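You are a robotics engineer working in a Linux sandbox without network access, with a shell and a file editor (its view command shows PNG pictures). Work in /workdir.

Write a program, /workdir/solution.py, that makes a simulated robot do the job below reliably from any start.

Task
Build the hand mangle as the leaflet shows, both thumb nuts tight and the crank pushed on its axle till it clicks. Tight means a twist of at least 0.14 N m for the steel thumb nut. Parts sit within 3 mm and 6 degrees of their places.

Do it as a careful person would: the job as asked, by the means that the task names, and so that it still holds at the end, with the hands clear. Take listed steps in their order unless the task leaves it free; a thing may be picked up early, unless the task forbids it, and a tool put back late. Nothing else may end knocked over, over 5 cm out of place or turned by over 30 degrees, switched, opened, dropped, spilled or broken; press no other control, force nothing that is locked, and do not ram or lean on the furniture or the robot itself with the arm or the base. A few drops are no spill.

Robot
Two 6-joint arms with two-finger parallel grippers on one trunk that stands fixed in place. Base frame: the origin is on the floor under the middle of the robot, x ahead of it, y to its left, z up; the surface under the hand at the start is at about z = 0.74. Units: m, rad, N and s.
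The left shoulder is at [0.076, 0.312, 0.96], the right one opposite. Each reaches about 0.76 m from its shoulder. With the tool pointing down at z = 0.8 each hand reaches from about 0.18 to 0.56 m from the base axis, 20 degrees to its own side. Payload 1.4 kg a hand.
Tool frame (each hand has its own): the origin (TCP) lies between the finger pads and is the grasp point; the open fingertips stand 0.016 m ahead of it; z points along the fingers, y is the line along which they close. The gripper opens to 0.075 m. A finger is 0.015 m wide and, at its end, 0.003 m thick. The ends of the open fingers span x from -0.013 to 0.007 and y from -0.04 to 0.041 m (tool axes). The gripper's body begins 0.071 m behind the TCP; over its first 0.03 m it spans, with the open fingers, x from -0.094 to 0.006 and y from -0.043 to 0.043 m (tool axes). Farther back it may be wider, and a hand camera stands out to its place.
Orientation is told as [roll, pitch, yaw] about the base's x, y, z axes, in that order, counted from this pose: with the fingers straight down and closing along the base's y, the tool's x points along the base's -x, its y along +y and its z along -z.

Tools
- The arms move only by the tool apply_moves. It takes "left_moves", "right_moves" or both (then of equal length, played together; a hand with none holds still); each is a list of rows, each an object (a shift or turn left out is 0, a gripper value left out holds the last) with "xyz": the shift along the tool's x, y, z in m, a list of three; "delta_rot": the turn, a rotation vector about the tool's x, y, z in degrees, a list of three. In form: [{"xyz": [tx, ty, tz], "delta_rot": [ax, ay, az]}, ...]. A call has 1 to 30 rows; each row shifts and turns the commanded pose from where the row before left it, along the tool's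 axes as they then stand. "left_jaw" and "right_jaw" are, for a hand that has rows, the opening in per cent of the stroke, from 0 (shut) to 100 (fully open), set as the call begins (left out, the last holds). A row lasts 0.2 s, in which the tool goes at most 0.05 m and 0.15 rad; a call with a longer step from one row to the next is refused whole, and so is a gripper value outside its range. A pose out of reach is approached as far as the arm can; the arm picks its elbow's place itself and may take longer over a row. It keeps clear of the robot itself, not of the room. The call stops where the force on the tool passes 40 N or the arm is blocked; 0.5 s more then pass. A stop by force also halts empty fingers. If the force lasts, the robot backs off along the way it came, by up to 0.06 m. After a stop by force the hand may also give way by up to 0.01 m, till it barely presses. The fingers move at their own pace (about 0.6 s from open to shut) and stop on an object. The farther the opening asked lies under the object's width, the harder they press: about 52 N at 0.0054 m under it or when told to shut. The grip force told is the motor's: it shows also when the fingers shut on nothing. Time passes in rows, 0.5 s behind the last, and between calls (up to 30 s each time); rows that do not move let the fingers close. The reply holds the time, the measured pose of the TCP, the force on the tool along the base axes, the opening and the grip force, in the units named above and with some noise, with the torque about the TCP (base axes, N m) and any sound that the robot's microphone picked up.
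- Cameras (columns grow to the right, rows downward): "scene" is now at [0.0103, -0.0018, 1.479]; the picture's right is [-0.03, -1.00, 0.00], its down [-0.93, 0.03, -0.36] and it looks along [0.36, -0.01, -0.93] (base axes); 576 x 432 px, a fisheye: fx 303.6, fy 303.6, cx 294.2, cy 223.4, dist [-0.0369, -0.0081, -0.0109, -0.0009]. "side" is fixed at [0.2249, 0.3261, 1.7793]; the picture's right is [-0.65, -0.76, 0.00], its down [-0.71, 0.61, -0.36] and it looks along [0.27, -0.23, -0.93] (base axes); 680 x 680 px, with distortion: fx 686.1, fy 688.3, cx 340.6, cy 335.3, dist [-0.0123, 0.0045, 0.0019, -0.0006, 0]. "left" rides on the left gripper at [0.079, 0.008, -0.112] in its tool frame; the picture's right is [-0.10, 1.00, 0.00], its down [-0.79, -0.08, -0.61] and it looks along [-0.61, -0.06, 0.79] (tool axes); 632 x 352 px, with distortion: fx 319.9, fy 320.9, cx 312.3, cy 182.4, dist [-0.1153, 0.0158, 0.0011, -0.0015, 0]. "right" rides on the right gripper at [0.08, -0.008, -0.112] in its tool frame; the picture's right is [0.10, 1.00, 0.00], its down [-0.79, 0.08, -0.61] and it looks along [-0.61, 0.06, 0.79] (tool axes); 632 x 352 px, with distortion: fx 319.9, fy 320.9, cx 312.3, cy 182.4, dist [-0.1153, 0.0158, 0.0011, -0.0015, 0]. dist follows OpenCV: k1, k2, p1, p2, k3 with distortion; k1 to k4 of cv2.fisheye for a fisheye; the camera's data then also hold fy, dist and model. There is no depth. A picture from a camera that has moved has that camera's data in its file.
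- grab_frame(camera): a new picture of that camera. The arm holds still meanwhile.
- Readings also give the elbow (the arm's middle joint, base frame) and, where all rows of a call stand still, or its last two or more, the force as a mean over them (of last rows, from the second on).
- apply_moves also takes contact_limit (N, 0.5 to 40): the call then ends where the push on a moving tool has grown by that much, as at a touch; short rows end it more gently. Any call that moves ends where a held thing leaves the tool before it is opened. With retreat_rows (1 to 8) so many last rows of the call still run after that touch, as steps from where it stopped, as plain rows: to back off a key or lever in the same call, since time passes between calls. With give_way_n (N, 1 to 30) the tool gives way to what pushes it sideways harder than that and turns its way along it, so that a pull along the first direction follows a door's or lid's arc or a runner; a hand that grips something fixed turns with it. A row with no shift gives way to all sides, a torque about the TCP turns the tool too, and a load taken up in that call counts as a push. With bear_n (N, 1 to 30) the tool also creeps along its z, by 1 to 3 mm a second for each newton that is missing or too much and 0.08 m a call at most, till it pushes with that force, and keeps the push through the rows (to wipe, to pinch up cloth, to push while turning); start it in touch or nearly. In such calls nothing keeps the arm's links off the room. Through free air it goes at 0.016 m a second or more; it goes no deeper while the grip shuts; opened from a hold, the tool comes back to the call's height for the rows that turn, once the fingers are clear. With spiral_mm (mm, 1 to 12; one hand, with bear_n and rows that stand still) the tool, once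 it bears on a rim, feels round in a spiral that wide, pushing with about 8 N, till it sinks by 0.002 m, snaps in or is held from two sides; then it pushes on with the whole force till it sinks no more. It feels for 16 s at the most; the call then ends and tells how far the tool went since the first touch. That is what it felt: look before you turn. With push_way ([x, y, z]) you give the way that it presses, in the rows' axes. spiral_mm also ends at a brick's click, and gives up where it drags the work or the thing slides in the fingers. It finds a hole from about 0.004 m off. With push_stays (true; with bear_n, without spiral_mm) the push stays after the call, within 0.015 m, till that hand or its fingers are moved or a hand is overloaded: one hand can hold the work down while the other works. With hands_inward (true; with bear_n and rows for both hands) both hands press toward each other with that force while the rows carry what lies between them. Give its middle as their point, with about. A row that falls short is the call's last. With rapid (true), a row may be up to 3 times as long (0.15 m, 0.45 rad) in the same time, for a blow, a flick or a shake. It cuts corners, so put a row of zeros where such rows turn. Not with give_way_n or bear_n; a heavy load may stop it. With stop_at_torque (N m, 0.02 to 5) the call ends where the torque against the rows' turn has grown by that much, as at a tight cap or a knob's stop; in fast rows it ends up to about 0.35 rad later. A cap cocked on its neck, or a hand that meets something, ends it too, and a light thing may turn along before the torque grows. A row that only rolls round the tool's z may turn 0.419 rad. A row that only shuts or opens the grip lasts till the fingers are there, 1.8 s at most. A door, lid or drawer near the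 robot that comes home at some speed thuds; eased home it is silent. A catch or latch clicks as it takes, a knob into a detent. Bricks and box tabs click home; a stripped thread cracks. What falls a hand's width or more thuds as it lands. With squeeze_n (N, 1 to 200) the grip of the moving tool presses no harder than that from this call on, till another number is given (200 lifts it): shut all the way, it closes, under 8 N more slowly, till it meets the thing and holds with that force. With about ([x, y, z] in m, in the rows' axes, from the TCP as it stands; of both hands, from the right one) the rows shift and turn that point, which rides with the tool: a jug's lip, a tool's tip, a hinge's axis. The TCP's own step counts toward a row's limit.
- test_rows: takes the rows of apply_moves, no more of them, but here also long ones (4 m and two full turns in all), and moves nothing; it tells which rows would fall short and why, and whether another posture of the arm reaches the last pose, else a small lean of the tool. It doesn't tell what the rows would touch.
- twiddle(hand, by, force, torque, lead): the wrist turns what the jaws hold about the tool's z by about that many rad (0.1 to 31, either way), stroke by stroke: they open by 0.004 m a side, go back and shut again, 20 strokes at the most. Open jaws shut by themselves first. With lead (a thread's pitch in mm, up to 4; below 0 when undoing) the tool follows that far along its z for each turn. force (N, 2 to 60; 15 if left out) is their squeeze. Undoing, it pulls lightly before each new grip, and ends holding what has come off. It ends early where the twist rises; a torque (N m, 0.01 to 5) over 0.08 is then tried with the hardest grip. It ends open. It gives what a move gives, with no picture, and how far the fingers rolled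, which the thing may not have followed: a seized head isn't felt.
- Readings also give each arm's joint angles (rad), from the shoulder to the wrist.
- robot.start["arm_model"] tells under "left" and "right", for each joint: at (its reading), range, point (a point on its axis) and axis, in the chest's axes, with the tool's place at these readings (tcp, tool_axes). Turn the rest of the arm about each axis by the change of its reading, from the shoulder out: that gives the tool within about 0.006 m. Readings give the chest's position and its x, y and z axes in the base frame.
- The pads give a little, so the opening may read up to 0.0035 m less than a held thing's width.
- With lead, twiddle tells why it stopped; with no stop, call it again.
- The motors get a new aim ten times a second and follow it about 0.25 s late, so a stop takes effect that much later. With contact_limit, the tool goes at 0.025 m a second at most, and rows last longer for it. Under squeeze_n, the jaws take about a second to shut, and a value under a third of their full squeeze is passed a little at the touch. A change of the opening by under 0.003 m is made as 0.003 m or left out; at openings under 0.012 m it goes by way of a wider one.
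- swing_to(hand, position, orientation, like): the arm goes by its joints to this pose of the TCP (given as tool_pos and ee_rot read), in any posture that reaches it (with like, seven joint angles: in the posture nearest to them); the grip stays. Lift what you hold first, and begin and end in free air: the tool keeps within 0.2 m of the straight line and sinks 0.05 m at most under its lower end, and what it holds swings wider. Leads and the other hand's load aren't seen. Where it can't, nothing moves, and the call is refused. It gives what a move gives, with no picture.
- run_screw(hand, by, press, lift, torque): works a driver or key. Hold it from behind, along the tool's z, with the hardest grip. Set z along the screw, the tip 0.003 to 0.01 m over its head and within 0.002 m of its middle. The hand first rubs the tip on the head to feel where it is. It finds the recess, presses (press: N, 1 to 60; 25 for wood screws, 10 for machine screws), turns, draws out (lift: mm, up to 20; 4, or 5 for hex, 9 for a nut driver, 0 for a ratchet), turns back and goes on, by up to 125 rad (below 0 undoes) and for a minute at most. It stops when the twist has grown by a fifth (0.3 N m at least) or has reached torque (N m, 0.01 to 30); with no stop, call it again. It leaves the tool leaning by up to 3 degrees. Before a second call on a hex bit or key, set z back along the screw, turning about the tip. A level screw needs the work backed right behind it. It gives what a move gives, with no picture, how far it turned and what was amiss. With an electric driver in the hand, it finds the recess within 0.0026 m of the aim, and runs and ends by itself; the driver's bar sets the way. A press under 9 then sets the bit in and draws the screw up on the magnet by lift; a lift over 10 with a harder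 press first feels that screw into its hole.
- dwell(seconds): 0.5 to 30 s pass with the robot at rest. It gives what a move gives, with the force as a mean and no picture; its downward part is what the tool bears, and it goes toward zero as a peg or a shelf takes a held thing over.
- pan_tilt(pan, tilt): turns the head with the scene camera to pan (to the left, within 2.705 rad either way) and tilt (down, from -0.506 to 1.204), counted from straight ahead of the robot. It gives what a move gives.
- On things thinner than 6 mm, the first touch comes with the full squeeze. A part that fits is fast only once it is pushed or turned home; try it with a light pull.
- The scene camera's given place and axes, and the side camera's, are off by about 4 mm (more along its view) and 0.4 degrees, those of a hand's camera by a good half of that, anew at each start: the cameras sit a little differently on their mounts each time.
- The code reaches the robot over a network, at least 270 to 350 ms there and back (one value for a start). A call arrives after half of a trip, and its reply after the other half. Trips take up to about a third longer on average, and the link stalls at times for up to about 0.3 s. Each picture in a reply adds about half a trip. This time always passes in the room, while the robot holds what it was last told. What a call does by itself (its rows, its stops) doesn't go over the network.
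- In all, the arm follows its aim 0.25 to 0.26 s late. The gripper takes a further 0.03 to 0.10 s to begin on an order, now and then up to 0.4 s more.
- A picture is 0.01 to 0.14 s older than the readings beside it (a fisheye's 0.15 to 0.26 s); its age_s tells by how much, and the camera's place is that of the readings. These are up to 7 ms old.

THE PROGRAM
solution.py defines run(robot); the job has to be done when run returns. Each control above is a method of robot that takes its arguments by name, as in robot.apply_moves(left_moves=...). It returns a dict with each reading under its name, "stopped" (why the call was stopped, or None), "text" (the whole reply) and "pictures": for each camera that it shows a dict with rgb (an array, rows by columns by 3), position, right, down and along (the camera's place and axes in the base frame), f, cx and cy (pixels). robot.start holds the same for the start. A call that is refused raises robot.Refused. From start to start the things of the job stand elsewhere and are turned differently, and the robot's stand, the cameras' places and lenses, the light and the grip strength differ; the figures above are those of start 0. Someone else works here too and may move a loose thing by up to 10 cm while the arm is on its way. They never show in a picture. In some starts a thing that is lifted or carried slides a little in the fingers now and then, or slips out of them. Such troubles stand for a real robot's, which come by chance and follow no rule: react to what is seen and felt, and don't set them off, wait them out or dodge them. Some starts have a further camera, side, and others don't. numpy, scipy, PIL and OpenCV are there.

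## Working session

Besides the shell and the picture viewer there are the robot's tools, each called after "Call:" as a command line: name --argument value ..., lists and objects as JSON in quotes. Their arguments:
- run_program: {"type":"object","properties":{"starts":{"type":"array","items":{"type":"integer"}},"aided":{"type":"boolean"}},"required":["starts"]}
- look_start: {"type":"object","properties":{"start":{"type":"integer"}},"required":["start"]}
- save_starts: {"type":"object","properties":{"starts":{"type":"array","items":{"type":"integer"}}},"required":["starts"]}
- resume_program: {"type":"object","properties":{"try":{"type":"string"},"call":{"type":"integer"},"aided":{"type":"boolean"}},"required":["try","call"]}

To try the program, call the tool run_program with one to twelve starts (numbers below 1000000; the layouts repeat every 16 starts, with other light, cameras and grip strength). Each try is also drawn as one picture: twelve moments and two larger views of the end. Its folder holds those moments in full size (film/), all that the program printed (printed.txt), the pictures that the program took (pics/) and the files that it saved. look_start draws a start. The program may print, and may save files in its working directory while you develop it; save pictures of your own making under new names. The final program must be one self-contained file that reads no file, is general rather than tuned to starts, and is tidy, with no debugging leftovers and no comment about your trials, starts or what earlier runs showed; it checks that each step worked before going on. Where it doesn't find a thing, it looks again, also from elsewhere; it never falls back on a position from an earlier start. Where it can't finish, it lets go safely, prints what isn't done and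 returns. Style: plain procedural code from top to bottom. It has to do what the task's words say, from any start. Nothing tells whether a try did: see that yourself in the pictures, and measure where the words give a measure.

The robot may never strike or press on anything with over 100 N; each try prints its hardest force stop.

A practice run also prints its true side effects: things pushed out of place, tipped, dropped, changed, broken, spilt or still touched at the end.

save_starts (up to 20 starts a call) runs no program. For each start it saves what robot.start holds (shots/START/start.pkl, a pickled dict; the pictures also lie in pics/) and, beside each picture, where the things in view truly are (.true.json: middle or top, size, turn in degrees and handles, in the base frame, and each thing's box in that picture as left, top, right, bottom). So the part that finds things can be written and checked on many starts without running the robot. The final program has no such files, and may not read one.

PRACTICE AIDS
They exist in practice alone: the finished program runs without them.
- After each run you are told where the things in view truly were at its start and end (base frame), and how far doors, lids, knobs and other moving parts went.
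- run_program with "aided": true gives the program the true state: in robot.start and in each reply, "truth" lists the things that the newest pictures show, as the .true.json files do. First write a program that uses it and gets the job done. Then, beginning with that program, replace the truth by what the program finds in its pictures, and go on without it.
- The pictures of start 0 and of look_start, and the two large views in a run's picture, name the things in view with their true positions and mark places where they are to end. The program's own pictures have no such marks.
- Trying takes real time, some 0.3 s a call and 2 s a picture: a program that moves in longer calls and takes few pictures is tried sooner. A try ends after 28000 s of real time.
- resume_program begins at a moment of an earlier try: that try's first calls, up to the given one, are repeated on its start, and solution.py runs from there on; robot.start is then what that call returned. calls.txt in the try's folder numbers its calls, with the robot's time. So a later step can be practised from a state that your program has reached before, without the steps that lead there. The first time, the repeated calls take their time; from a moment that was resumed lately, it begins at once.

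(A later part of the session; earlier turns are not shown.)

```bash
cd /workdir && cat src/h_handling.py src/i_building.py src/j_finishing.py
```

```text
# ---------------------------------------------------------------- taking hold and letting go

SQUEEZE = dict(buffer=15)
AXIS = dict(nut=EZ, buffer=EZ, lower_roller=EY, upper_roller=EY)


def hover(robot, hand, T, width):
    """Brings the open fingers just before the tool pose T, and looks."""
    travel(robot, hand, joints(hand, T @ at(z=-50))[0], **jaw(hand, width + OPEN_WIDER))
    glide(robot, hand, run_up(hand, T @ at(z=-28), T[:3, 2], .012))
    look(robot, hand)


def come_to(robot, hand, name, plan):
    """Brings the open fingers round a thing. Tells whether the thing was there as planned."""
    planned, V = own_pose(name), shape_of(name)['V']
    hover(robot, hand, planned @ plan['take'], plan['width'])
    if name not in things or np.linalg.norm(move(own_pose(name), V) - move(planned, V), axis=1).max() > .006:
        return False
    arrive(robot, hand, own_pose(name) @ plan['take'])
    return True


def pick(robot, name, plan):
    """Grips a thing and lifts it. Tells whether it is held."""
    hand, arm = plan['hand'], arms[plan['hand']]
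    if not come_to(robot, hand, name, plan):
        return False
    lying = own_pose(name) @ plan['take'] @ inv(plan['grasp'])
    set_jaws(robot, hand, 0, 6, squeeze_n=SQUEEZE.get(KINDS[name], 200))
    album.clear()
    if not -.003 - .004 * (KINDS[name] in SQUEEZE) < arm['opening'] - plan['width'] < .002 or arm['opening'] < .0008:
        let_go(robot, hand, plan['width'] + OPEN_WIDER)
        del things[name]
        return False
    # the pads centre the thing and square it up; along them it stays where it was
    off = untwist(inv(tool(hand)) @ lying @ plan['grasp']) * [1, 0, 1, 0, 1, 0]
    put(name, twist(off) @ inv(plan['grasp']), np.array([1, .6, 1, 15, 30, 15]) * 1e-3, hand)
    arm.update(grip=arm['opening'], origin=dict(plan, goal=tool(hand), rest=lying))
    withdraw(robot, hand, name, .035)
    return True


def let_go(robot, hand, opening):
    """Opens the fingers without a jerk and draws back along them."""
    play(robot, {hand: between([arms[hand]['aim'], relax(hand)], [.5, 1])})
    set_jaws(robot, hand, opening)
    name = held(hand)
    if name:
        put(name, where(name), spread(2, 30))
    straight(robot, hand, tool(hand) @ at(z=-35), .007)
    album.clear()


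def check_grip(robot, hand, name):
    """Looks at a held thing, which may have slid in the fingers. Tells whether it looks as it should."""
    if arms[hand]['opening'] < .6 * arms[hand]['grip']:
        raise Stopped('slipped out')
    loosen(name, spread(.3, 5))
    pic = look(robot, hand)
    if pic['matches'].get(name, (0, 0))[0] > .5:
        return True
    before = things[name]
    rating, weight = retrace(pic, name, np.array([4, .7, 4, 30, 150, 30]) * 1e-3)
    if things[name] is not before:
        look(robot, hand)
    return rating > .35 or weight < .3


def carrying(name, poses, near, axis=None):
    """The tool pose, as like the one given as can be, that brings a held thing to one of the poses.
    The thing may be turned about its axis."""
    options = poses @ inv(own_pose(name))
    best = (options[:, :3, :3] * near[:3, :3]).sum((1, 2)).argmax()
    if axis is None:
        return options[best]
    angle = untwist(near @ inv(options[best]))[3:] @ poses[best, :3, :3] @ axis
    return poses[best] @ turn(axis, angle) @ inv(own_pose(name))


def lay_down(robot, name, plan):
    """Sets a held thing down at its planned place."""
    hand, kind = plan['hand'], KINDS[name]
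    poses = plan['goal'] @ inv(plan['grasp']) @ SYMMETRY[kind]
    travel(robot, hand, joints(hand, at(z=35) @ carrying(name, poses, plan['goal'], AXIS.get(kind)))[0])
    check_grip(robot, hand, name)
    T = carrying(name, poses, plan['goal'], AXIS.get(kind))
    glide(robot, hand, run_up(hand, at(z=9) @ T, -EZ, .012))
    straight(robot, hand, at(z=-1.5) @ T, .003)
    off = untwist(where(name) @ inv(T @ own_pose(name)))[5] * EZ
    there = about(middle(name), spin(off)) @ shift((middle(name) - move(T @ own_pose(name), shape_of(name)['mid'])) * [1, 1, 0])
    let_go(robot, hand, plan['width'] + OPEN_WIDER)
    put(name, there @ plan['rest'], spread(2, 2 / shape_of(name)['radius']) * ON_FLAT)
    look(robot, hand)


def restage(robot, name, step, later=None):
    """Lays a thing down anew, better for the step. Tells whether there was a way to."""
    plan = staging_plan(name, step, later)
    if plan and pick(robot, name, plan):
        lay_down(robot, name, plan)
    return plan is not None


def free_hands(robot):
    """After a stop: draws the hands back, and puts what one still holds where it was taken from."""
    note(robot.dwell(seconds=.6))
    album.clear()
    for hand, arm in arms.items():
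        name = held(hand)
        if name and arm['opening'] < .6 * arm['grip']:
            world['last'][name] = grounded(KINDS[name], where(name))
            del things[name]
        elif name:
            withdraw(robot, hand, name)
            lay_down(robot, name, arm['origin'])
        elif arm['adrift'] or arm['busy']:
            let_go(robot, hand, arm['opening'] + RELEASE_WIDER)
        arm['busy'] = False


def withdraw(robot, hand, name, least=.01):
    """Takes a held thing straight out of the guides that it may be in."""
    back = -way_in(KINDS[name]) if middle(name)[2] > .04 else EZ
    lifts = np.arange(least, .17, .01)
    gaps = clearance(shift(np.outer(lifts, back)) @ where(name), balls(SKIN[KINDS[name]], 0), surroundings([name]))
    straight(robot, hand, shift(back * lifts[np.argmax(gaps > .008)]) @ tool(hand), .008)


# ---------------------------------------------------------------- moving the board

def drag_board(robot, goal, tolerance):
    """Moves the board by its jigs until the robot stands at goal on it. Tells whether it got there."""
    for hand, arm in arms.items():
        plan = handle_plan(hand, stand() @ inv(goal))
        hover(robot, hand, plan['take'], plan['width'])
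        arrive(robot, hand, at(z=-1.5) @ plan['take'])
        arm['busy'] = True
        set_jaws(robot, hand, 0, 4, squeeze_n=200)
        if not -.003 < arm['opening'] - plan['width'] < .002:
            raise Stopped('no hold on the board')
    grips, pulls = {hand: tool(hand) for hand in SIDE}, dict.fromkeys(SIDE, 5.)
    for _ in range(30):
        if board_error(goal) < tolerance or any(arm['opening'] < .02 for arm in arms.values()):
            break
        haul(robot, grips, twist(untwist(stand() @ inv(goal)) * min(1, .015 / board_error(goal)) * [1, 1, 0, 0, 0, 1]), pulls)
    play(robot, {hand: between([arms[hand]['aim'], relax(hand)], [.25, .5, .75, 1]) for hand in SIDE})
    follow_board(grips)
    for hand, arm in arms.items():
        let_go(robot, hand, arm['opening'] + OPEN_WIDER)
    for hand, arm in arms.items():
        arm['busy'] = False
        look(robot, hand)
    return board_error(goal) < 2 * tolerance


def haul(robot, grips, step, pulls):
    """Moves the gripped board by one step, learning the pull that this takes. Pulling upward too eases the friction."""
    ways = {hand: unit((step @ T - T)[:3, 3]) for hand, T in grips.items()}
    paths = {hand: pushing(hand, step @ grips[hand], pulls[hand] * ways[hand] + (pulls[hand] + 2) * EZ, PINCH_AT * EZ, .004) for hand in SIDE}
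    count = max(len(path) for path in paths.values())
    play(robot, {hand: between(path, np.linspace(0, len(path) - 1, count)) for hand, path in paths.items()})
    for hand in SIDE:
        pulls[hand] = np.clip(pulls[hand] - 80 * miss(hand, step @ grips[hand], PINCH_AT * EZ) @ ways[hand], 0, 13)
    follow_board(grips)


def follow_board(grips):
    """Reckons where the board is from the two hands that hold it."""
    holds, tips = (move(np.array(poses), PINCH_AT * EZ) * [1, 1, 0] for poses in ([*grips.values()], [tool(hand) for hand in SIDE]))
    swing = about(holds.mean(0), bend(unit(holds[1] - holds[0]), unit(tips[1] - tips[0])))
    world['stand'] = inv(shift((tips - holds).mean(0)) @ swing) @ stand()
    world['X'][SLOT['stand']] = 0
    loosen('stand', np.array([1.5, 1.5, 0, 0, 0, 4]) * 1e-3)


def board_error(goal):
    """How far the mangle's base is from where it would be with the robot standing at goal."""
    ends = np.array([[0, .13, 0], [0, -.13, 0]])
    return np.linalg.norm((move(stand() @ inv(goal), ends) - ends)[:, :2], axis=1).max()


# ---------------------------------------------------------------- putting a part in its seat

GUIDE = dict(lower_bearing='frame', lower_roller='lower_bearing', upper_roller='frame', upper_bearing='frame',
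             buffer='upper_bearing', crank='upper_roller')
GIVE = .12 * MM  # how far the readings run on for each newton of push
NUDGES = grid(np.arange(-14, 15), np.arange(-14, 15)) * .3 * MM


def seat_of(step):
    """The step's seat, shifted as the parts that guide it are."""
    kind, seat = SEATS[step][0], own_pose('base') @ SEATS[step][1]
    shifts = []
    for name in built_in():
        nominal = own_pose('base') @ things[name]['seat']
        if KINDS[name] == GUIDE.get(kind) and nominal[1, 3] * seat[1, 3] > -.002:
            V = move(nominal, shape_of(name)['V'])
            point = np.clip(seat[:3, 3], V.min(0), V.max(0))
            shifts.append(move(own_pose(name) @ inv(nominal), point) - point)
    return shift(np.mean(shifts or [np.zeros(3)], axis=0) * [1, 1, kind == 'crank']) @ seat


def seating(name, step, plan, gap=0):
    """The tool pose at which the held part is so far before its seat."""
    kind = KINDS[name]
    T = carrying(name, seat_poses(kind, seat_of(step)), plan['goal'], EY if kind == 'crank' else AXIS.get(kind))
    return shift(-way_in(kind) * gap) @ T


def leading_points(name, T):
    """The points of a held part, in the tool, that lead when the tool is at T."""
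    kind = KINDS[name]
    V = move(own_pose(name), shape_of(name)['V'])
    ahead = move(T, V) @ way_in(kind)
    return V[ahead > ahead.max() - .008]


def gap_left(name, step, plan):
    T = seating(name, step, plan)
    return -miss(plan['hand'], T, leading_points(name, T)).mean(0) @ way_in(KINDS[name])


def waiting_pose(name, step, plan):
    """A roomy place from which the held part can come before its guides."""
    hand, kind = plan['hand'], KINDS[name]
    offsets = grid([0, -.008, .008], [.026, .04, .055]) @ [EX, -way_in(kind)]
    T = shift(offsets) @ seating(name, step, plan, ENTRY[kind] * MM)
    room = np.minimum(joints(hand, T, False)[1], .05)
    return T[(clearance(T, laden_balls(hand), obstacles(), .012) + room - .05 * np.abs(offsets).sum(1)).argmax()]


def line_up(robot, name, step, plan, nudge):
    """Brings the held part just before its guides, again and again until the picture shows it in line.
    Returns how far it is off the way to its seat."""
    hand, way = plan['hand'], way_in(KINDS[name])
    for count in range(5):
        glide(robot, hand, run_up(hand, shift(nudge) @ seating(name, step, plan, ENTRY[KINDS[name]] * MM + .005), way, .012))
        if not check_grip(robot, hand, name):
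            raise Stopped('the part does not look right')
        T = seating(name, step, plan)
        off = miss(hand, T, leading_points(name, T))
        if np.linalg.norm(np.cross(off - nudge, way), axis=1).max() < (.7 + .2 * count) * MM:
            break
    return off.mean(0)


def sink(robot, name, step, plan, end):
    """Moves the held part into its guides, pressing where it sticks. Returns how far from end it stays."""
    hand, way = plan['hand'], way_in(KINDS[name])
    entry, force, gap = ENTRY[KINDS[name]] * MM, 0, gap_left(name, step, plan)
    for _ in range(20):
        inside = gap < entry - .004
        if gap < end + .001 or force > (12 if inside else 4):
            break
        advance = .001 if force else min(gap - end + .001, .03 if inside else gap - entry + .007)
        T = seating(name, step, plan, gap - advance) if inside else shift(way * advance) @ tool(hand)
        play(robot, {hand: pushing(hand, T, force * way, leading_points(name, T).mean(0))})
        progress, gap = gap - gap_left(name, step, plan), gap_left(name, step, plan)
        force = 0 if progress > (.002 if force else advance - .003 - .3 * advance * inside) and progress > .001 else force + 4
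    return gap - end + GIVE * force


def insert(robot, name, step, plan, end):
    """Brings a held part within end of its seat. Where it does not go in, the next try is at the likeliest place left."""
    hand, kind = plan['hand'], KINDS[name]
    way, entry = way_in(kind), ENTRY[kind] * MM
    across = np.array([EX, np.cross(EX, way)])
    fits = np.exp(-(np.linalg.norm(NUDGES[:, None] - NUDGES, axis=2) / .0012) ** 4)
    chance = np.exp(-.5 * (NUDGES ** 2).sum(1) / .0013 ** 2)
    travel(robot, hand, joints(hand, waiting_pose(name, step, plan))[0])
    check_grip(robot, hand, name)
    for _ in range(12):
        off = across @ line_up(robot, name, step, plan, NUDGES[(fits @ chance).argmax()] @ across)
        left = sink(robot, name, step, plan, end)
        for _ in range(2):
            if .0025 < left < entry - end - .005:
                straight(robot, hand, seating(name, step, plan, min(end + left + .008, entry - .003)), .004)
                jolt(.6)
                check_grip(robot, hand, name)
                left = sink(robot, name, step, plan, end)
        if left < np.clip(entry - end - .005, .0025, .005):
            return True
        chance *= 1 - .8 * fits[np.linalg.norm(NUDGES - off, axis=1).argmin()]
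        jolt(.6)
        straight(robot, hand, shift(way * (gap_left(name, step, plan) - entry - .012)) @ tool(hand), .008)
    return False


def displacement(name):
    """How far a built-in part is from its seat, at most."""
    V = shape_of(name)['V']
    axis = EY if KINDS[name] == 'crank' else AXIS.get(KINDS[name])
    V = V if axis is None else np.outer(V @ axis, axis)
    return np.linalg.norm(move(own_pose(name), V) - move(own_pose('base') @ things[name]['seat'], V), axis=1).max()


def sits(robot, hand, name, sigma):
    """Looks whether a part is in its seat, from further places if the hand's own view leaves a doubt."""
    for askew in (None, .6, -.6):
        pic = look(robot, hand) if askew is None else view(robot, middle(name), .2, askew=askew)
        match, amount = pic['matches'].get(name, (0, 0))
        if match < .5 and amount:
            retrace(pic, name, sigma)
            match, amount = look(robot, pic['hand'])['matches'].get(name, (0, 0))
        if match > .4 and amount > 12 and displacement(name) < .0025:
            return True
    return match > .3 and displacement(name) < .003


def release(robot, name, step, plan):
    """Lets a part go in its guides and looks whether it sits."""
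    hand = plan['hand']
    T = seating(name, step, plan) @ own_pose(name)
    let_go(robot, hand, plan['width'] + RELEASE_WIDER)
    put(name, T, spread(1, 15), seat=SEATS[step][1] @ inv(seat_of(step)) @ T)
    jolt(.6)
    if KINDS[name] != 'crank' and not sits(robot, hand, name, np.array([2, 2, 3 + plan['drop'] / MM / 2, 60, 60, 60]) * 1e-3):
        things[name]['seat'] = None
    return things[name]['seat'] is not None


def next_part(robot, step):
    """The part for a step, if it can be found: of two, the one that lies more to the seat's side."""
    kind, seat = SEATS[step]
    names = [name for name in KINDS if KINDS[name] == kind and name not in built_in()]
    found = [name for name in names if name in things or find(robot, name)]
    return max(found, key=lambda name: middle(name) @ [-.2, np.sign(seat[1, 3]), 0], default=None)


def try_step(robot, step):
    """One attempt at a step of the leaflet. Tells whether it is done."""
    name = next_part(robot, step)
    if name is None:
        return False
    plan = direct_plan(name, step)
    if plan['score'] < .45 and restage(robot, name, step) or plan['score'] < -1 or not pick(robot, name, plan):
        return False
    kind = KINDS[name]
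    if not insert(robot, name, step, plan, (ENTRY[kind] - 1) * MM if kind == 'nut' else plan['drop']):
        raise Stopped('does not go in')
    if kind == 'nut':
        return screw_on(robot, name, step, plan)
    return release(robot, name, step, plan)


def in_jig(name):
    return name in JIG_PLACES and np.linalg.norm(middle(name) - move(JIG_PLACES[name], shape_of(name)['mid'])) < .025


def lies_well(name, later):
    """Whether a thing lies flat on the board, where it will ride along and can be taken afterwards."""
    T, (x, y, z) = own_pose(name), middle(name) / MM
    flat = move(T, shape_of(name)['V'])[:, 2].min() > -.002 and np.abs(T[2, :3]).max() > .99
    rolls = KINDS[name] in ('nut', 'buffer') and abs(T[2, 2]) < .9
    inside = BOARD_X[0] + 8 < x < BOARD_X[1] - 12 and BOARD_Y[0] + 8 < y < BOARD_Y[1] - 8
    others = {other for other in loose() if not in_jig(other)}
    in_the_way = any(handle_plan(hand, later, others - {name})['score'] < min(.6, .8 * handle_plan(hand, later, others)['score']) for hand in SIDE)
    return flat and inside and not rolls and not in_the_way and max(pick_table(hand, name, later)[0].max() for hand in SIDE) > .4


def gather(robot, name, later):
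    """One attempt to have a thing lie well on the board. Tells whether nothing more is to be done for it."""
    if name not in things and not find(robot, name) or in_jig(name) or lies_well(name, later):
        return True
    steps = [step for step, (kind, seat) in enumerate(SEATS) if kind == KINDS[name]]
    return not restage(robot, name, steps[-int(middle(name)[1] < 0)], later)


def persist(robot, attempts, action, *arguments):
    """Repeats an action until it tells of success, freeing the hands after each stop."""
    stopped = False
    for _ in range(attempts):
        try:
            if stopped:
                free_hands(robot)
                stopped = False
            if action(robot, *arguments):
                return True
        except (Stopped, robot.Refused):
            stopped = True
    return False


# ---------------------------------------------------------------- pressing the crank home

TIP = 16 * MM * EZ


def poke_pose(hand, point, way, force, but):
    """The best tool pose for the shut fingertips to press on a point."""
    a, b, roll = grid(np.arange(-40, 41, 10), np.arange(-40, 41, 10), np.arange(0, 360, 30)).T * DEG
    T = shift(point) @ bend(EZ, way + 1e-6 * EX) @ spin(np.c_[a, b, 0 * a]) @ turn(EZ, roll) @ shift(-TIP)
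    score = ease(hand, np.stack([shift(-way * back) @ T for back in (.008, .04)], 1), np.zeros((len(T), 2)), surroundings(but))
    q = joints(hand, T, False)[0]
    lead = force * way @ stand()[:3, :3] @ jacobian(hand, q, TIP)[:, :3] / STIFFNESS
    score = together(score) - 3 * np.abs(lead).max(1) - .3 * np.hypot(a, b) - .1 * q[:, 5] ** 2 - .3 * (q[:, 4] - np.pi / 2) ** 2
    return T[score.argmax()]


def poke(robot, hand, T, way):
    """Brings the shut fingertips just before the tool pose T."""
    travel(robot, hand, joints(hand, shift(-way * .04) @ T)[0], **jaw(hand, 0))
    for _ in range(3):
        glide(robot, hand, run_up(hand, shift(-way * .007) @ T, way, .012))
        look(robot, hand)
        if np.linalg.norm(np.cross(miss(hand, T, TIP), way)) < .002:
            break
    arms[hand]['busy'] = True


def back_off(robot, hand, way):
    play(robot, {hand: between([arms[hand]['aim'], relax(hand)], [.25, .5, .75, 1])})
    straight(robot, hand, shift(-way * .03) @ tool(hand), .007)
    arms[hand]['busy'] = False


def hub_face():
    return move(own_pose('crank'), -21 * MM * EY)


def press_crank(robot):
    """Presses the crank along its axle while the left hand holds the mangle down. Tells whether it clicked."""
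    T = poke_pose('left', move(own_pose('bar'), [0, 0, 14 * MM]) + .02 * EY, -EZ, 15, ['board'])
    poke(robot, 'left', T, -EZ)
    T = poke_pose('right', hub_face(), EY, 25, ['board'])
    poke(robot, 'right', T, EY)
    play(robot, {'left': pushing('left', at(z=-8) @ tool('left'), -10 * EZ, TIP)})
    T, clicked = tool('right'), False
    for force in range(2, 33, 3):
        ahead = -miss('right', T, TIP) @ EY
        reply = play(robot, {'right': pushing('right', shift(EY * (.006 - ahead)) @ T, force * EY, TIP)})
        say('press', force, miss('right', T, TIP) * 1e3, reply['right_contact_force'], reply['left_contact_force'], reply.get('heard'))
        clicked = 'click' in str(reply.get('heard'))
        if clicked:
            break
    back_off(robot, 'right', EY)
    back_off(robot, 'left', -EZ)
    jolt(1.5)
    loosen('crank', spread(4, 100))
    look(robot, 'right')
    return clicked
```

```bash
cd /workdir && cat src/d_seeing.py dev/harness.py dev/x_second.py dev/t_t.py dev/mkresume.py
```

```text
# ---------------------------------------------------------------- fitting shapes to a picture's edges

FINGER_NAMES = ('finger_1', 'finger_2')


def project(pic, P):
    """Points in the camera's frame to pixels."""
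    z = np.maximum(P[..., 2], 1e-3)
    x, y, d = P[..., 0] / z, P[..., 1] / z, pic['dist']
    r2 = x * x + y * y
    if pic['model'] == 'fisheye':
        r = np.sqrt(r2) + 1e-9
        t = np.arctan(r)
        s = t * np.polyval([d[3], d[2], d[1], d[0], 1], t * t) / r
        u, v = x * s, y * s
    else:
        r2 = np.minimum(r2, 2.5)
        s = 1 + r2 * (d[0] + r2 * (d[1] + r2 * d[4]))
        u, v = x * s + 2 * d[2] * x * y + d[3] * (r2 + 2 * x * x), y * s + d[2] * (r2 + 2 * y * y) + 2 * d[3] * x * y
    return np.stack([pic['f'] * u + pic['cx'], pic['fy'] * v + pic['cy']], -1)


def in_picture(pic, P, border=3):
    uv, size = project(pic, P), np.array(pic['rgb'].shape[1::-1])
    return (P[..., 2] > .02) & ((uv > border) & (uv < size - 1 - border)).all(-1)


def sample(image, uv):
    flat = uv.reshape(-1, 2).astype(np.float32)
    padded = np.vstack([flat, np.zeros((1000 - len(flat) % 1000, 2), np.float32)]).reshape(-1, 1000, 2)
    values = cv2.remap(image, padded, None, cv2.INTER_LINEAR, borderMode=cv2.BORDER_REPLICATE)
    return values.reshape(padded.size // 2, -1)[:len(flat)].reshape(*uv.shape[:-1], *image.shape[2:])


def camera(pic, X=None):
    X, hand = world['X'] if X is None else X, pic['hand']
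    if 'view' in pic:
        return pic['view']
    if hand:
        return tool(hand, X=X) @ arms[hand]['eye'] @ twist(X[..., SLOT[hand, 'eye']])
    return stand(X) @ pic['read'] @ twist(X[..., SLOT['head']])


def bodies(pic, X=None):
    """All that a picture may show: name -> (shape, pose in the camera's frame)."""
    X, hand = world['X'] if X is None else X, pic['hand']
    view = inv(camera(pic, X))
    out = {'board': (SHAPES['board'], view)}
    if hand:
        grip = inv(arms[hand]['eye'] @ twist(X[SLOT[hand, 'eye']]))
        out['palm'] = (PALM, grip)
        out.update({name: (FINGERS[s], grip @ shift(EY * s * pic['opening'] / 2)) for name, s in zip(FINGER_NAMES, BOTH)})
    out.update({name: (shape_of(name), view @ T) for name, T in lost().items()})
    for name, thing in things.items():
        if thing['hand'] in (None, hand):
            out[name] = (shape_of(name), (grip if thing['hand'] else view) @ own_pose(name, X))
    return out


def hidden(P, posed):
    """Which points (camera's frame) lie behind one of the posed shapes."""
    distance = np.linalg.norm(P, axis=1)
    rays, out = P / distance[:, None], np.zeros(len(P), bool)
    for body, M in posed:
        for c in body['pieces']:
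            mid = move(M, c['mid'])
            near = np.flatnonzero(~out & (mid @ mid - (rays @ mid) ** 2 < c['radius'] ** 2))
            if len(near):
                normals = c['planes'][:, :3] @ M[:3, :3].T
                slope = rays[near] @ normals.T
                t = (normals @ M[:3, 3] - c['planes'][:, 3] - 8e-5) / np.where(np.abs(slope) < 1e-9, 1e-9, slope)
                enter, leave = np.where(slope < 0, t, 0).max(1), np.where(slope >= 0, t, 9).min(1)
                out[near[enter < np.minimum(leave, distance[near])]] = True
    return out


def facing_edges(body, eye):
    """The edge points that face an eye (shape's frame)."""
    E = body['edges']
    ray = unit(eye - E[:, :3])
    a, b = (ray * E[:, 6:9]).sum(1), (ray * E[:, 9:12]).sum(1)
    low, high = np.minimum(a, b), np.maximum(a, b)
    return np.flatnonzero(np.choose(E[:, 13].astype(int), [(high > 0) & ((low < 0) | (low > .08)), low > 0, a > .2, a * b < 0]))


def edge_weight(E, eye):
    """An outline counts for more than an edge between two faces in view."""
    ray = eye - E[:, :3]
    return E[:, 12] * np.where(np.minimum((ray * E[:, 6:9]).sum(1), (ray * E[:, 9:12]).sum(1)) > 0, .5, 1)


def lit(upward):
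    """Glossy steel stands out where it faces up; elsewhere it mirrors what it lies on."""
    return np.clip(.15 + 2 * upward, .15, 1)


def visible_edges(pic, posed, names):
    found = {}
    for name in names:
        body, M = posed[name]
        i = facing_edges(body, inv(M)[:3, 3])
        C = move(M, body['edges'][i, :3])
        inside = in_picture(pic, C)
        found[name] = i[inside], C[inside]
    covered = hidden(np.vstack([C for i, C in found.values()]), posed.values())
    parts = np.split(covered, np.cumsum([len(i) for i, C in found.values()]))
    return {name: i[~part] for (name, (i, C)), part in zip(found.items(), parts) if (~part).sum() > 5}


def edge_geometry(pic, body, M, i):
    """For edge points: pixel, normal in the picture, how a twist of the shape moves them along it, and weight."""
    E = body['edges'][i]
    C = move(M, E[:, :3])
    uv = project(pic, C)
    D = np.stack([project(pic, C + 1e-5 * M[:3, k]) - uv for k in range(3)], 2) / 1e-5
    tangent = np.einsum('nij,nj->ni', D, E[:, 3:6])
    normal = unit(tangent)[:, ::-1] * [1, -1]
    g = np.einsum('ni,nij->nj', normal, D)
    weight = edge_weight(E, inv(M)[:3, 3]) * np.minimum(np.linalg.norm(tangent, axis=1) * E[:, 14] / 3, 1)
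    weight *= lit(unit(E[:, 6:9] + E[:, 9:12]) @ (pic['up'] @ M[:3, :3]) + 2 * (1 - E[:, 15]))
    return uv, normal, np.c_[g, np.cross(E[:, :3], g)], weight


def find_edges(pic, uv, normal, reach):
    """The offset along the normal to the likeliest edge within reach pixels, and how sure it is."""
    s = np.arange(-reach - 1.5, reach + 1.6, .5)
    across = np.array([-1.2, 0, 1.2])[:, None] * (normal[:, ::-1] * [1, -1])[:, None, None]
    line = sample(pic['image'], uv[:, None, None] + s[:, None, None] * normal[:, None, None] + across).mean(2)
    step = np.linalg.norm(line[:, 3:] - line[:, :-3], axis=2)
    contrast = step / np.sqrt((line[:, 3:] + line[:, :-3]).mean(2) / 2 + 20)
    s = (s[3:] + s[:-3]) / 2
    peak = (step[:, 1:-1] >= step[:, :-2]) & (step[:, 1:-1] > step[:, 2:])
    score = peak * np.sqrt(contrast[:, 1:-1]) * np.exp(-(s[1:-1] / reach) ** 2)
    rows, k = np.arange(len(uv)), score.argmax(1) + 1
    sure = np.clip((contrast[rows, k] - .35) / 1.5, 0, 1) * peak.any(1)
    # an edge's true place shows in the light itself, not in the picture's gamma-coded values
    light = (line + 8) ** 2
    step = np.linalg.norm(light[:, 3:] - light[:, :-3], axis=2)
    near = (k[:, None] + [-1, 0, 1]).clip(1, len(s) - 2)
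    k = near[rows, step[rows[:, None], near].argmax(1)]
    a, b, c = step[rows, k - 1], step[rows, k], step[rows, k + 1]
    return s[k] + (.25 * (a - c) / np.minimum(a - 2 * b + c, -1e-6)).clip(-.5, .5), sure


def edge_terms(pic, body, M, i, reach):
    uv, normal, J, weight = edge_geometry(pic, body, M, i)
    return (J, *find_edges(pic, uv, normal, reach), weight)


def edge_evidence(terms, x, reach):
    """Robust normal equations of edge terms at the twist x, and the share of the edges that is matched."""
    J, offset, sure, weight = terms
    miss = offset - J @ x
    w = sure * weight / (1 + (miss * 4 / reach) ** 2) ** 2 / (reach / 2) ** 2
    return J.T @ (J * w[:, None]), J.T @ (w * offset), weight @ ((sure > .12) * np.exp(-(miss / .8) ** 2)) / (weight.sum() + 1e-9)


def fit_one(pic, body, M, doubt, others):
    """Fits one shape from the guess M, whose twist has the covariance doubt. Returns pose, match and amount."""
    guess, prior = M, np.linalg.inv(doubt)
    for k, reach in enumerate((4, 3, 2, 1.5)):
        if k % 2 == 0:
            seen = visible_edges(pic, {**others, 'it': (body, M)}, ['it'])
        if not seen:
            return M, 0, 0
        terms, x, off = edge_terms(pic, body, M, seen['it'], reach), np.zeros(6), untwist(inv(guess) @ M)
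        for _ in range(3):
            H, b, match = edge_evidence(terms, x, reach)
            x = np.linalg.solve(H + prior, b - prior @ off)
        M = M @ twist(x)
    return M, match, terms[3].sum()


def camera_slopes(pic, X):
    """How the camera's own twist depends on the state: on the board, and on the hand."""
    hand = pic['hand']
    used = np.concatenate([SLOT['stand']] + ([SLOT[hand, term] for term in ARM_TERMS] if hand else [SLOT['head']]))
    on_board, on_hand = np.zeros((2, 6, len(X)))
    on_board[:, used] = untwist(inv(camera(pic, X)) @ camera(pic, X + np.eye(len(X))[used] * 1e-6)).T / 1e-6
    if hand:
        on_hand[:, SLOT[hand, 'eye']] = np.eye(6)
    return on_board, on_hand


def fit_all(pic, X, names, reaches):
    """One iterated update of the filter, begun at X. Returns state, information and (match, amount) per thing."""
    prior = np.linalg.inv(world['P'])
    on_board, on_hand = camera_slopes(pic, X)
    H, matches = prior, {}
    for k, reach in enumerate(reaches):
        posed, blocks = bodies(pic, X), {}
        if k % 2 == 0:
            seen = visible_edges(pic, posed, names)
        for name, i in seen.items():
            body, M = posed[name]
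            carried = name in FINGER_NAMES or name in things and things[name]['hand']
            A = -adjoint(inv(M)) @ (on_hand if carried else on_board)
            if name in things:
                A[:, SLOT[name]] += np.eye(6)
            # no shape is exact, so no picture pins it down better than this
            slack = .3 if name in FINGER_NAMES else .15
            blocks[name] = edge_terms(pic, body, M, i, reach), A, np.diag(spread(slack, slack / body['radius']) ** 2)
        dx = np.zeros(len(X))
        for _ in range(3):
            H, g = prior.copy(), prior @ (world['X'] - X)
            for name, (terms, A, noise) in blocks.items():
                h, b, match = edge_evidence(terms, A @ dx, reach)
                soften = np.linalg.inv(np.eye(6) + h @ noise)
                H += A.T @ soften @ h @ A
                g += A.T @ soften @ b
                matches[name] = match, terms[3].sum()
            dx = np.linalg.solve(H, g)
        X = X + dx
    return X, H, matches


def edge_maps(pic):
    """For eight directions: how clearly each pixel is on an edge that runs that way (up to 127)."""
    if 'maps' not in pic:
        smooth = cv2.GaussianBlur(np.float32(pic['rgb']), (0, 0), .8)
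        gx, gy = cv2.Sobel(smooth, -1, 1, 0) / 5.3, cv2.Sobel(smooth, -1, 0, 1) / 5.3
        xx, xy, yy = (gx * gx).sum(2), (gx * gy).sum(2), (gy * gy).sum(2)
        strength = np.clip((np.sqrt((xx + yy) / (smooth.mean(2) + 20)) - .3) / 1.2, 0, 1)
        angle = .5 * np.arctan2(2 * xy, xx - yy)
        pic['maps'] = np.stack([np.uint8(127 * strength * np.cos(angle - k * np.pi / 8) ** 8 + .5) for k in range(8)])
    return pic['maps']


def widened(pic, size):
    """The edge maps made size pixels lenient, with clutter counting against them and an empty border."""
    if ('wide', size) not in pic:
        wide = np.stack([cv2.GaussianBlur(cv2.dilate(m, np.ones((size, size))), (0, 0), size * .3) for m in edge_maps(pic)])
        pic['wide', size] = np.pad(np.int8(wide) - np.int8(.7 * wide.mean(0) + .5), ((0, 0), (1, 1), (1, 1)))
    return pic['wide', size]


def support(maps, bins, uv, weights=None):
    """The mean of the maps at the pixels, between -1 and 1."""
    u, v = np.moveaxis((uv + 1.5).astype(np.int32), -1, 0)
    return np.average(maps[bins, v.clip(0, maps.shape[1] - 1), u.clip(0, maps.shape[2] - 1)], -1, weights) / 127


def direction_bins(normal):
    return np.round(np.arctan2(normal[..., 1], normal[..., 0]) / np.pi * 8).astype(int) % 8


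def peaks(score, places, apart, count):
    """The indices of the best scores whose places lie apart."""
    score, best = score.astype(float), []
    while len(best) < count and score.max() > -np.inf:
        best.append(score.argmax())
        score[(np.abs(places - places[best[-1]]) <= apart).all(1)] = -np.inf
    return best


def likely_views(pic, names, doubt, count):
    """Twists of the camera, drawn from its doubt and bred toward those under which the shapes' edges are found."""
    posed = bodies(pic)
    seen = visible_edges(pic, posed, names)
    if not seen:
        return np.zeros((1, 6))
    rows = []
    for name, i in seen.items():
        body, M = posed[name]
        uv, normal, J, weight = edge_geometry(pic, body, M, i)
        rows.append(np.c_[move(M, body['edges'][i, :3]), J @ adjoint(inv(M)), direction_bins(normal), weight])
    rows = np.vstack(rows)
    rows = rows[np.searchsorted(np.cumsum(rows[:, 10]), np.linspace(0, rows[:, 10].sum(), 252)[1:-1])]
    C, J, bins = rows[:, :3], rows[:, 3:9], rows[:, 9].astype(int)
    rng, firmness = np.random.default_rng(0), np.linalg.inv(doubt)
    trials = rng.normal(size=(count, 6)) @ np.linalg.cholesky(doubt).T * 1.2
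    for width in (11, 9, 7, 5, 5, 3):
        maps = widened(pic, width)
        score = np.concatenate([support(maps, bins, project(pic, move(batch, C)))
                                for batch in np.array_split(inv(twist(trials)), len(trials) // 300 + 1)])
        score -= .002 * (trials @ firmness * trials).sum(1)
        best = trials[peaks(score, trials @ np.linalg.cholesky(J.T @ J / len(J) + 1e-3 * firmness), width / 5, 25)]
        step = np.linalg.cholesky(np.linalg.inv(J.T @ J / len(J) / (width / 4) ** 2 + 2 * firmness))
        trials = np.vstack([best, np.repeat(best, 40, 0) + rng.normal(size=(40 * len(best), 6)) @ step.T])
    return best[:4]


def agreement(matches, names):
    """How well, and on how many edges, the named shapes agree with a picture."""
    rows = [matches[name] for name in names if name in matches]
    amount = sum(n for m, n in rows)
    return sum(m * n for m, n in rows) / (amount + 10), amount


def update(pic, names, guides, search=0):
    """Fits the filter to a picture. With search, it first tries so many views for the shapes named as guides.
    Returns the state, its covariance, the matches and the guides' agreement."""
    starts, reaches, P = [world['X']], (5, 4, 3, 2, 1.5, 1.5), world['P']
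    if search:
        A = camera_slopes(pic, world['X'])[guides == FINGER_NAMES]
        doubt = A @ P @ A.T + np.diag(spread(.1, .1) ** 2)
        starts = world['X'] + likely_views(pic, guides, doubt, search) @ np.linalg.solve(doubt, A @ P)
    X, H, matches = max((fit_all(pic, X, names, reaches) for X in starts), key=lambda fit: agreement(fit[2], guides))
    wrong = [name for name, (match, amount) in matches.items() if match < .25 and name in things and name != 'base']
    if wrong:
        X, H, rest = fit_all(pic, X, [name for name in names if name not in wrong], (2, 1.5))
        matches.update(rest)
    P = np.linalg.inv(H)
    return X, (P + P.T) / 2, matches, agreement(matches, [name for name in guides if name not in wrong])


def take_picture(robot, name):
    pic = dict(robot.grab_frame(camera=name)['pictures'][name], hand=name if name in SIDE else None)
    pic.update(image=pic['rgb'].astype(np.float32), read=read_camera(pic), up=read_camera(pic)[2, :3], matches={})
    if pic['hand']:
        arm = arms[name]
        pic.update(opening=arm['opening'])
        # the arm's unexplained error fades into a new one as the arm moves
        kept, i = np.exp(-np.linalg.norm(arm['q'] - arm['seen_at']) / .6 - .03), SLOT[name, 'drift']
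        world['X'][i] *= kept
        world['P'][i] *= kept
        world['P'][:, i] *= kept
        loosen((name, 'drift'), np.array(ARM_TERMS['drift'][1]) * 1e-3 * np.sqrt(1 - kept ** 2))
        arm['seen_at'] = arm['q']
    loosen('stand', np.array([.1, .1, 0, 0, 0, .3]) * 1e-3)
    jolt(.1)
    for thing in things.keys() - {'base'}:
        loosen(thing, spread(.1, 1))
    return pic


def digest(pic, search=0):
    """Learns from a picture, searching more widely if it does not show what was expected."""
    hand = pic['hand']
    if hand and not arms[hand]['sighted']:
        X, P, matches, (match, amount) = update(pic, FINGER_NAMES, FINGER_NAMES, 1500)
        if match > .5:
            world.update(X=X, P=P)
            arms[hand]['sighted'] = True
    names = ['board'] + [name for name in bodies(pic) if name in things]
    guides = ['board'] + [name for name in names[1:] if not things[name]['hand']]
    A = camera_slopes(pic, world['X'])[0]
    unsure = np.diag(A @ world['P'] @ A.T)[3:].max() > .008 ** 2
    X, P, matches, (match, amount) = update(pic, names, guides, search or 4000 * unsure)
    if match < .5 and amount > 80 and hand:
        calm = world['P'].copy()
        loosen('stand', np.array([12, 12, 0, 0, 0, 25]) * 1e-3)
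        loosen((hand, 'zero'), spread(8, 15))
        wider = update(pic, names, guides, 4000)
        if wider[3][0] > match + .1:
            X, P, matches, (match, amount) = wider
        world['P'] = calm
    pic.update(matches=matches, match=match, sound=match > .35 or amount <= 80)
    if pic['sound']:
        world.update(X=X, P=P)
    pic['view'] = camera(pic)
    return pic




# ================= dev harness (never in the final program)
import pickle, copy, time as _time, os, json, traceback
np.set_printoptions(precision=1, suppress=True, linewidth=200)
TimeUp = type('TimeUp', (Exception,), {})
DEV = dict(began=_time.time(), minutes=60, calls=0, time=0, log=None, truth=None)


def _state():
    return dict(world=world, things=things, arms=arms)


def record(kind, **data):
    if DEV['log'] is None:
        DEV['log'] = open('log.pkl', 'wb')
    pickle.dump(dict(kind=kind, call=DEV['calls'], time=DEV['time'], **data), DEV['log'])
    DEV['log'].flush()


class Spy:
    def __init__(self, robot):
        self.robot, self.start, self.Refused = robot, robot.start, robot.Refused
        record('start', reply=robot.start)

    def __getattr__(self, name):
        def call(**k):
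            if _time.time() - DEV['began'] > DEV['minutes'] * 60:
                say('OUT OF TIME')
                raise TimeUp()
            r = getattr(self.robot, name)(**k)
            DEV['calls'] += 1
            DEV['time'] = r.get('time', DEV['time'])
            if name == 'grab_frame':
                DEV['truth'] = r.get('truth')
                for t in DEV['truth'] or []:
                    if t['name'] == 'pressure bar' and abs(t['centre'][2] - .766) < .0015 and 'bar' in things and not things['bar']['hand'] and not DEV.get('bar_moved'):
                        DEV['board'] = shift(t['centre']) @ turn(EZ, ((t['yaw'] + 180) % 180 - 90) * DEG) @ at(190, 10, -15)
            DEV['bar_moved'] = DEV.get('bar_moved') or 'bar' in things and things['bar']['hand']
            if name == 'grab_frame':
                record('picture', reply=r, state=_state(), camera=k['camera'])
            else:
                record('move', name=name, reply=r, aims={h: a['aim'] for h, a in arms.items()},
                       options={a: b for a, b in k.items() if not a.endswith('_moves')},
                       rows={a: b for a, b in k.items() if a.endswith('_moves')})
            if r.get('heard'):
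                say('HEARD', r['heard'])
            if r.get('stopped'):
                say('STOPPED', name, r['stopped'])
            return r
        return call


def say(*a):
    print(f"[{DEV['calls']} {DEV['time']:.0f}s]", *a, file=open("say.txt", "a"))


TRUE_NAMES = dict(pan='drip pan', frame='side frame', lower_bearing='lower bearing', upper_bearing='upper bearing', buffer='rubber buffer',
                  lower_roller='lower roller', upper_roller='upper roller', bar='pressure bar', apron='feed apron', nut='steel thumb nut', crank='mangle crank')


def true_of(name):
    """the nearest true thing of that kind, in the board's frame"""
    T = DEV['truth'] or []
    if 'board' not in DEV or name not in things:
        return None
    c = [(move(inv(DEV['board']), np.array(t['centre'])), t) for t in T if t['name'] == TRUE_NAMES.get(KINDS[name])]
    if not c:
        return None
    p, t = min(c, key=lambda o: np.linalg.norm(o[0] - middle(name)))
    return f"true {p * 1e3} yaw {t['yaw']} tilt {t['tilt']} est-true {(middle(name) - p) * 1e3}"


def _watch(name, after):
    inner = globals()[name]

    def outer(*a, **k):
        try:
            r = inner(*a, **k)
        except Stopped as e:
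            if not getattr(e, 'said', False):
                say('Stopped in', name, e)
                e.said = True
            raise
        try:
            after(r, *a, **k)
        except Exception as e:
            say('watch failed', name, repr(e))
        return r
    globals()[name] = outer


def _lateral(name, step, plan):
    T = seating(name, step, plan)
    m = miss(plan['hand'], T, leading_points(name, T))
    return m.mean(0) * 1e3, round(np.linalg.norm(np.cross(m, way_in(KINDS[name])), axis=1).max() * 1e3, 1)


def _lean(T):
    return round(np.degrees(np.arccos(-T[2, 2])))


_watch('find', lambda r, robot, name: say('find', name, r, r and middle(name) * 1e3, true_of(name)))
_watch('direct_plan', lambda p, name, step, later=None: say('PLAN', step, name, p['hand'], 'score %.2f' % p['score'], 'w %.0f' % (p['width'] * 1e3), 'drop', p['drop'], 'lean', _lean(own_pose(name) @ p['take']), _lean(p['goal'])))
_watch('staging_plan', lambda p, name, step, later=None: say('STAGE', name, middle(name) * 1e3, 'up', own_pose(name)[2, :3], p and (p['hand'], round(p['score'], 1), p['rest'][:3, 3] * 1e3, p['rest'][2, :3], _lean(own_pose(name) @ p['take']), _lean(p['goal']))))
_watch('come_to', lambda r, robot, hand, name, plan: r or say(' come_to failed', name, name in things and middle(name) * 1e3))
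_watch('pick', lambda r, robot, name, plan: say(' pick', r, 'o %.1f' % (arms[plan['hand']]['opening'] * 1e3)))
_watch('lay_down', lambda r, robot, name, plan: say(' laid', name in things and middle(name) * 1e3, true_of(name)))
_watch('retrace', lambda r, pic, name, sigma, least=.15: r[1] > least and say(' retrace', name, np.array(r) * 10))
_watch('line_up', lambda r, robot, name, step, plan, nudge: say(' lined', nudge * 1e3, *_lateral(name, step, plan), true_of(name)))
_watch('sink', lambda r, robot, name, step, plan, end: say(' sink %.1f' % (r * 1e3), *_lateral(name, step, plan)))
_watch('release', lambda r, robot, name, step, plan: say(' RELEASE', name, r, r and round(displacement(name) * 1e3, 1), true_of(name)))
_watch('drag_board', lambda r, robot, goal, tol: say('DRAG', r, board_error(goal) * 1e3, untwist(inv(stand())) * 1e3, true_of('base'), DEV.get('board', np.eye(4))[:3, 3] * 1e3))
_watch('haul', lambda r, robot, grips, step, forces: say(' haul', np.array(list(forces.values())), *[miss(h, grips[h], PINCH_AT * EZ) * 1e3 for h in SIDE], untwist(inv(stand()))[[0, 1, 5]] * 1e3, [_lean(tool(h)) for h in SIDE]))
_watch('sits', lambda r, robot, hand, name, sigma: r or say(' does not sit', name, round(displacement(name) * 1e3, 1), middle(name) * 1e3, true_of(name)))
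_watch('try_step', lambda *a: None)
_watch('gather', lambda *a: None)
_watch('free_hands', lambda *a: say('freed'))


RESUME = None


def mark(what, **data):
    record('mark', state=_state(), what=what, dev={k: DEV[k] for k in ('board', 'bar_moved') if k in DEV}, **data)


def resume():
    for k, v in RESUME['state'].items():
        globals()[k].clear()
        globals()[k].update(v)
    DEV.update(RESUME['dev'], calls=RESUME['call'])
    return RESUME


def screw_on(robot, name, step, plan):
    hand = plan['hand']
    mark('nut', name=name, step=step, plan=plan)
    play(robot, {hand: pushing(hand, tool(hand), -3 * EZ)})
    check_grip(robot, hand, name)
    say('nut gap', gap_left(name, step, plan) * 1e3)
    for k in range(4):
        r = note(robot.twiddle(hand=hand, by=31, force=15, torque=.25, lead=1))
        say('twiddle', r['stopped'], [l for l in r['text'].split('\n') if not l.startswith(('left', 'right', 'chest', 'head', 'time'))], tool(hand)[:3, 3] * 1e3)
        lose_aim(hand)
        look(robot, hand)
        say('truth', true_of(name))
        if 'twist' in r['text'] or r['stopped']:
            break
    plan['drop'] = .004
    release(robot, name, step, plan)
    things[name]['seat'] = SEATS[step][1]
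    return True


def run(robot):
    try:
        whole(robot)
    except TimeUp:
        pass


def whole(robot):
    robot = Spy(robot)
    R = resume() if RESUME else dict(what='begin')
    work = inv(at(440, 28, 751) @ turn(EZ, -6 * DEG))
    if R['what'] == 'begin':
        begin(robot.start)
        play(robot, {h: between([arms[h]['q'], raised(arms[h]['q'], .1), park_pose(h)], np.r_[.5, np.linspace(1, 2, 14), 2, 2]) for h in SIDE})
        find_board(robot)
        survey(robot)
        say('missing', find_missing(robot))
        for name in sorted(loose(), key=lambda n: -shape_of(n)['radius']):
            persist(robot, 4, gather, name, stand() @ inv(work))
        say('missing', find_missing(robot))
        world['home'] = stand()
    if R['what'] in ('begin', 'drag'):
        mark('drag')
        if not persist(robot, 2, drag_board, work, .006):
            return
        robot.grab_frame(camera='scene')
        say('board', untwist(DEV['board']) * 1e3)
    if R['what'] == 'nut':
        screw_on(robot, R['name'], R['step'], R['plan'])
        R['step'] += 1
    for step in range(R.get('step', 0), len(SEATS)):
        mark('step', step=step)
        if not persist(robot, 3, try_step, step):
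            say('GAVE UP', step)
            break
    else:
        if R['what'] != 'home':
            mark('crank', step=len(SEATS))
            robot.dwell(seconds=3)
            view(robot, hub_face(), .2, ['right'])
            say('crank', true_of('crank'))
            say('PRESS', persist(robot, 1, press_crank), true_of('crank'))
        mark('home', step=len(SEATS))
        persist(robot, 2, drag_board, world['home'], .004)
        for hand in SIDE:
            travel(robot, hand, park_pose(hand))
    mark('end')
"""peak memory and time of survey, spotting and planning on a logged run"""
import sys,numpy as np,logs,time,resource,pickle,glob
import sol
from sol import *
mem('import')
f=open(glob.glob('/workdir/runs/013_start12/log.pkl')[0],'rb');L=[]
try:
    while len(L)<28: L.append(pickle.load(f));L[-1].pop('state',0)
except Exception: pass
mem('log')
for pic in logs.replay(L):
    digest(pic);album.append(pic)
mem('survey')
for n in sorted(KINDS,key=lambda n:-shape_of(n)['radius']):
    if n not in things: v=discover(n,album);print(n,round(v,2),n in things and (middle(n)*1e3).round(1),end='; ')
mem('\nfound')
album.clear();mem('cleared')
later=stand()@inv(inv(at(440, 28, 751) @ turn(EZ, -6 * DEG)))
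for n in loose(): lies_well(n,later)
mem('lies')
for n,s in (('buffer_1',9),('nut_1',12),('pan',0),('upper_bearing_2',7),('crank',15),('lower_roller',5)):
    if n in things: direct_plan(n,s,later);mem('direct '+n);staging_plan(n,s,later);mem('stage')
"""mkresume.py run start [call]: lists the marks of a run, or writes dev/resume.py holding the state of the mark at that call"""
import sys,pickle,base64,zlib,logs
L=[r for r in logs.read(sys.argv[1],sys.argv[2]) if r['kind']=='mark']
if len(sys.argv)<4:
    print([(r['call'],r['what'],r.get('step')) for r in L])
else:
    r=[r for r in L if r['call']==int(sys.argv[3])][-1]
    open('resume.py','w').write("\nimport base64, zlib\nRESUME = pickle.loads(zlib.decompress(base64.b64decode(%r)))\n"%base64.b64encode(zlib.compress(pickle.dumps(r))))
    print(r['call'],r['what'],r.get('step'))
```

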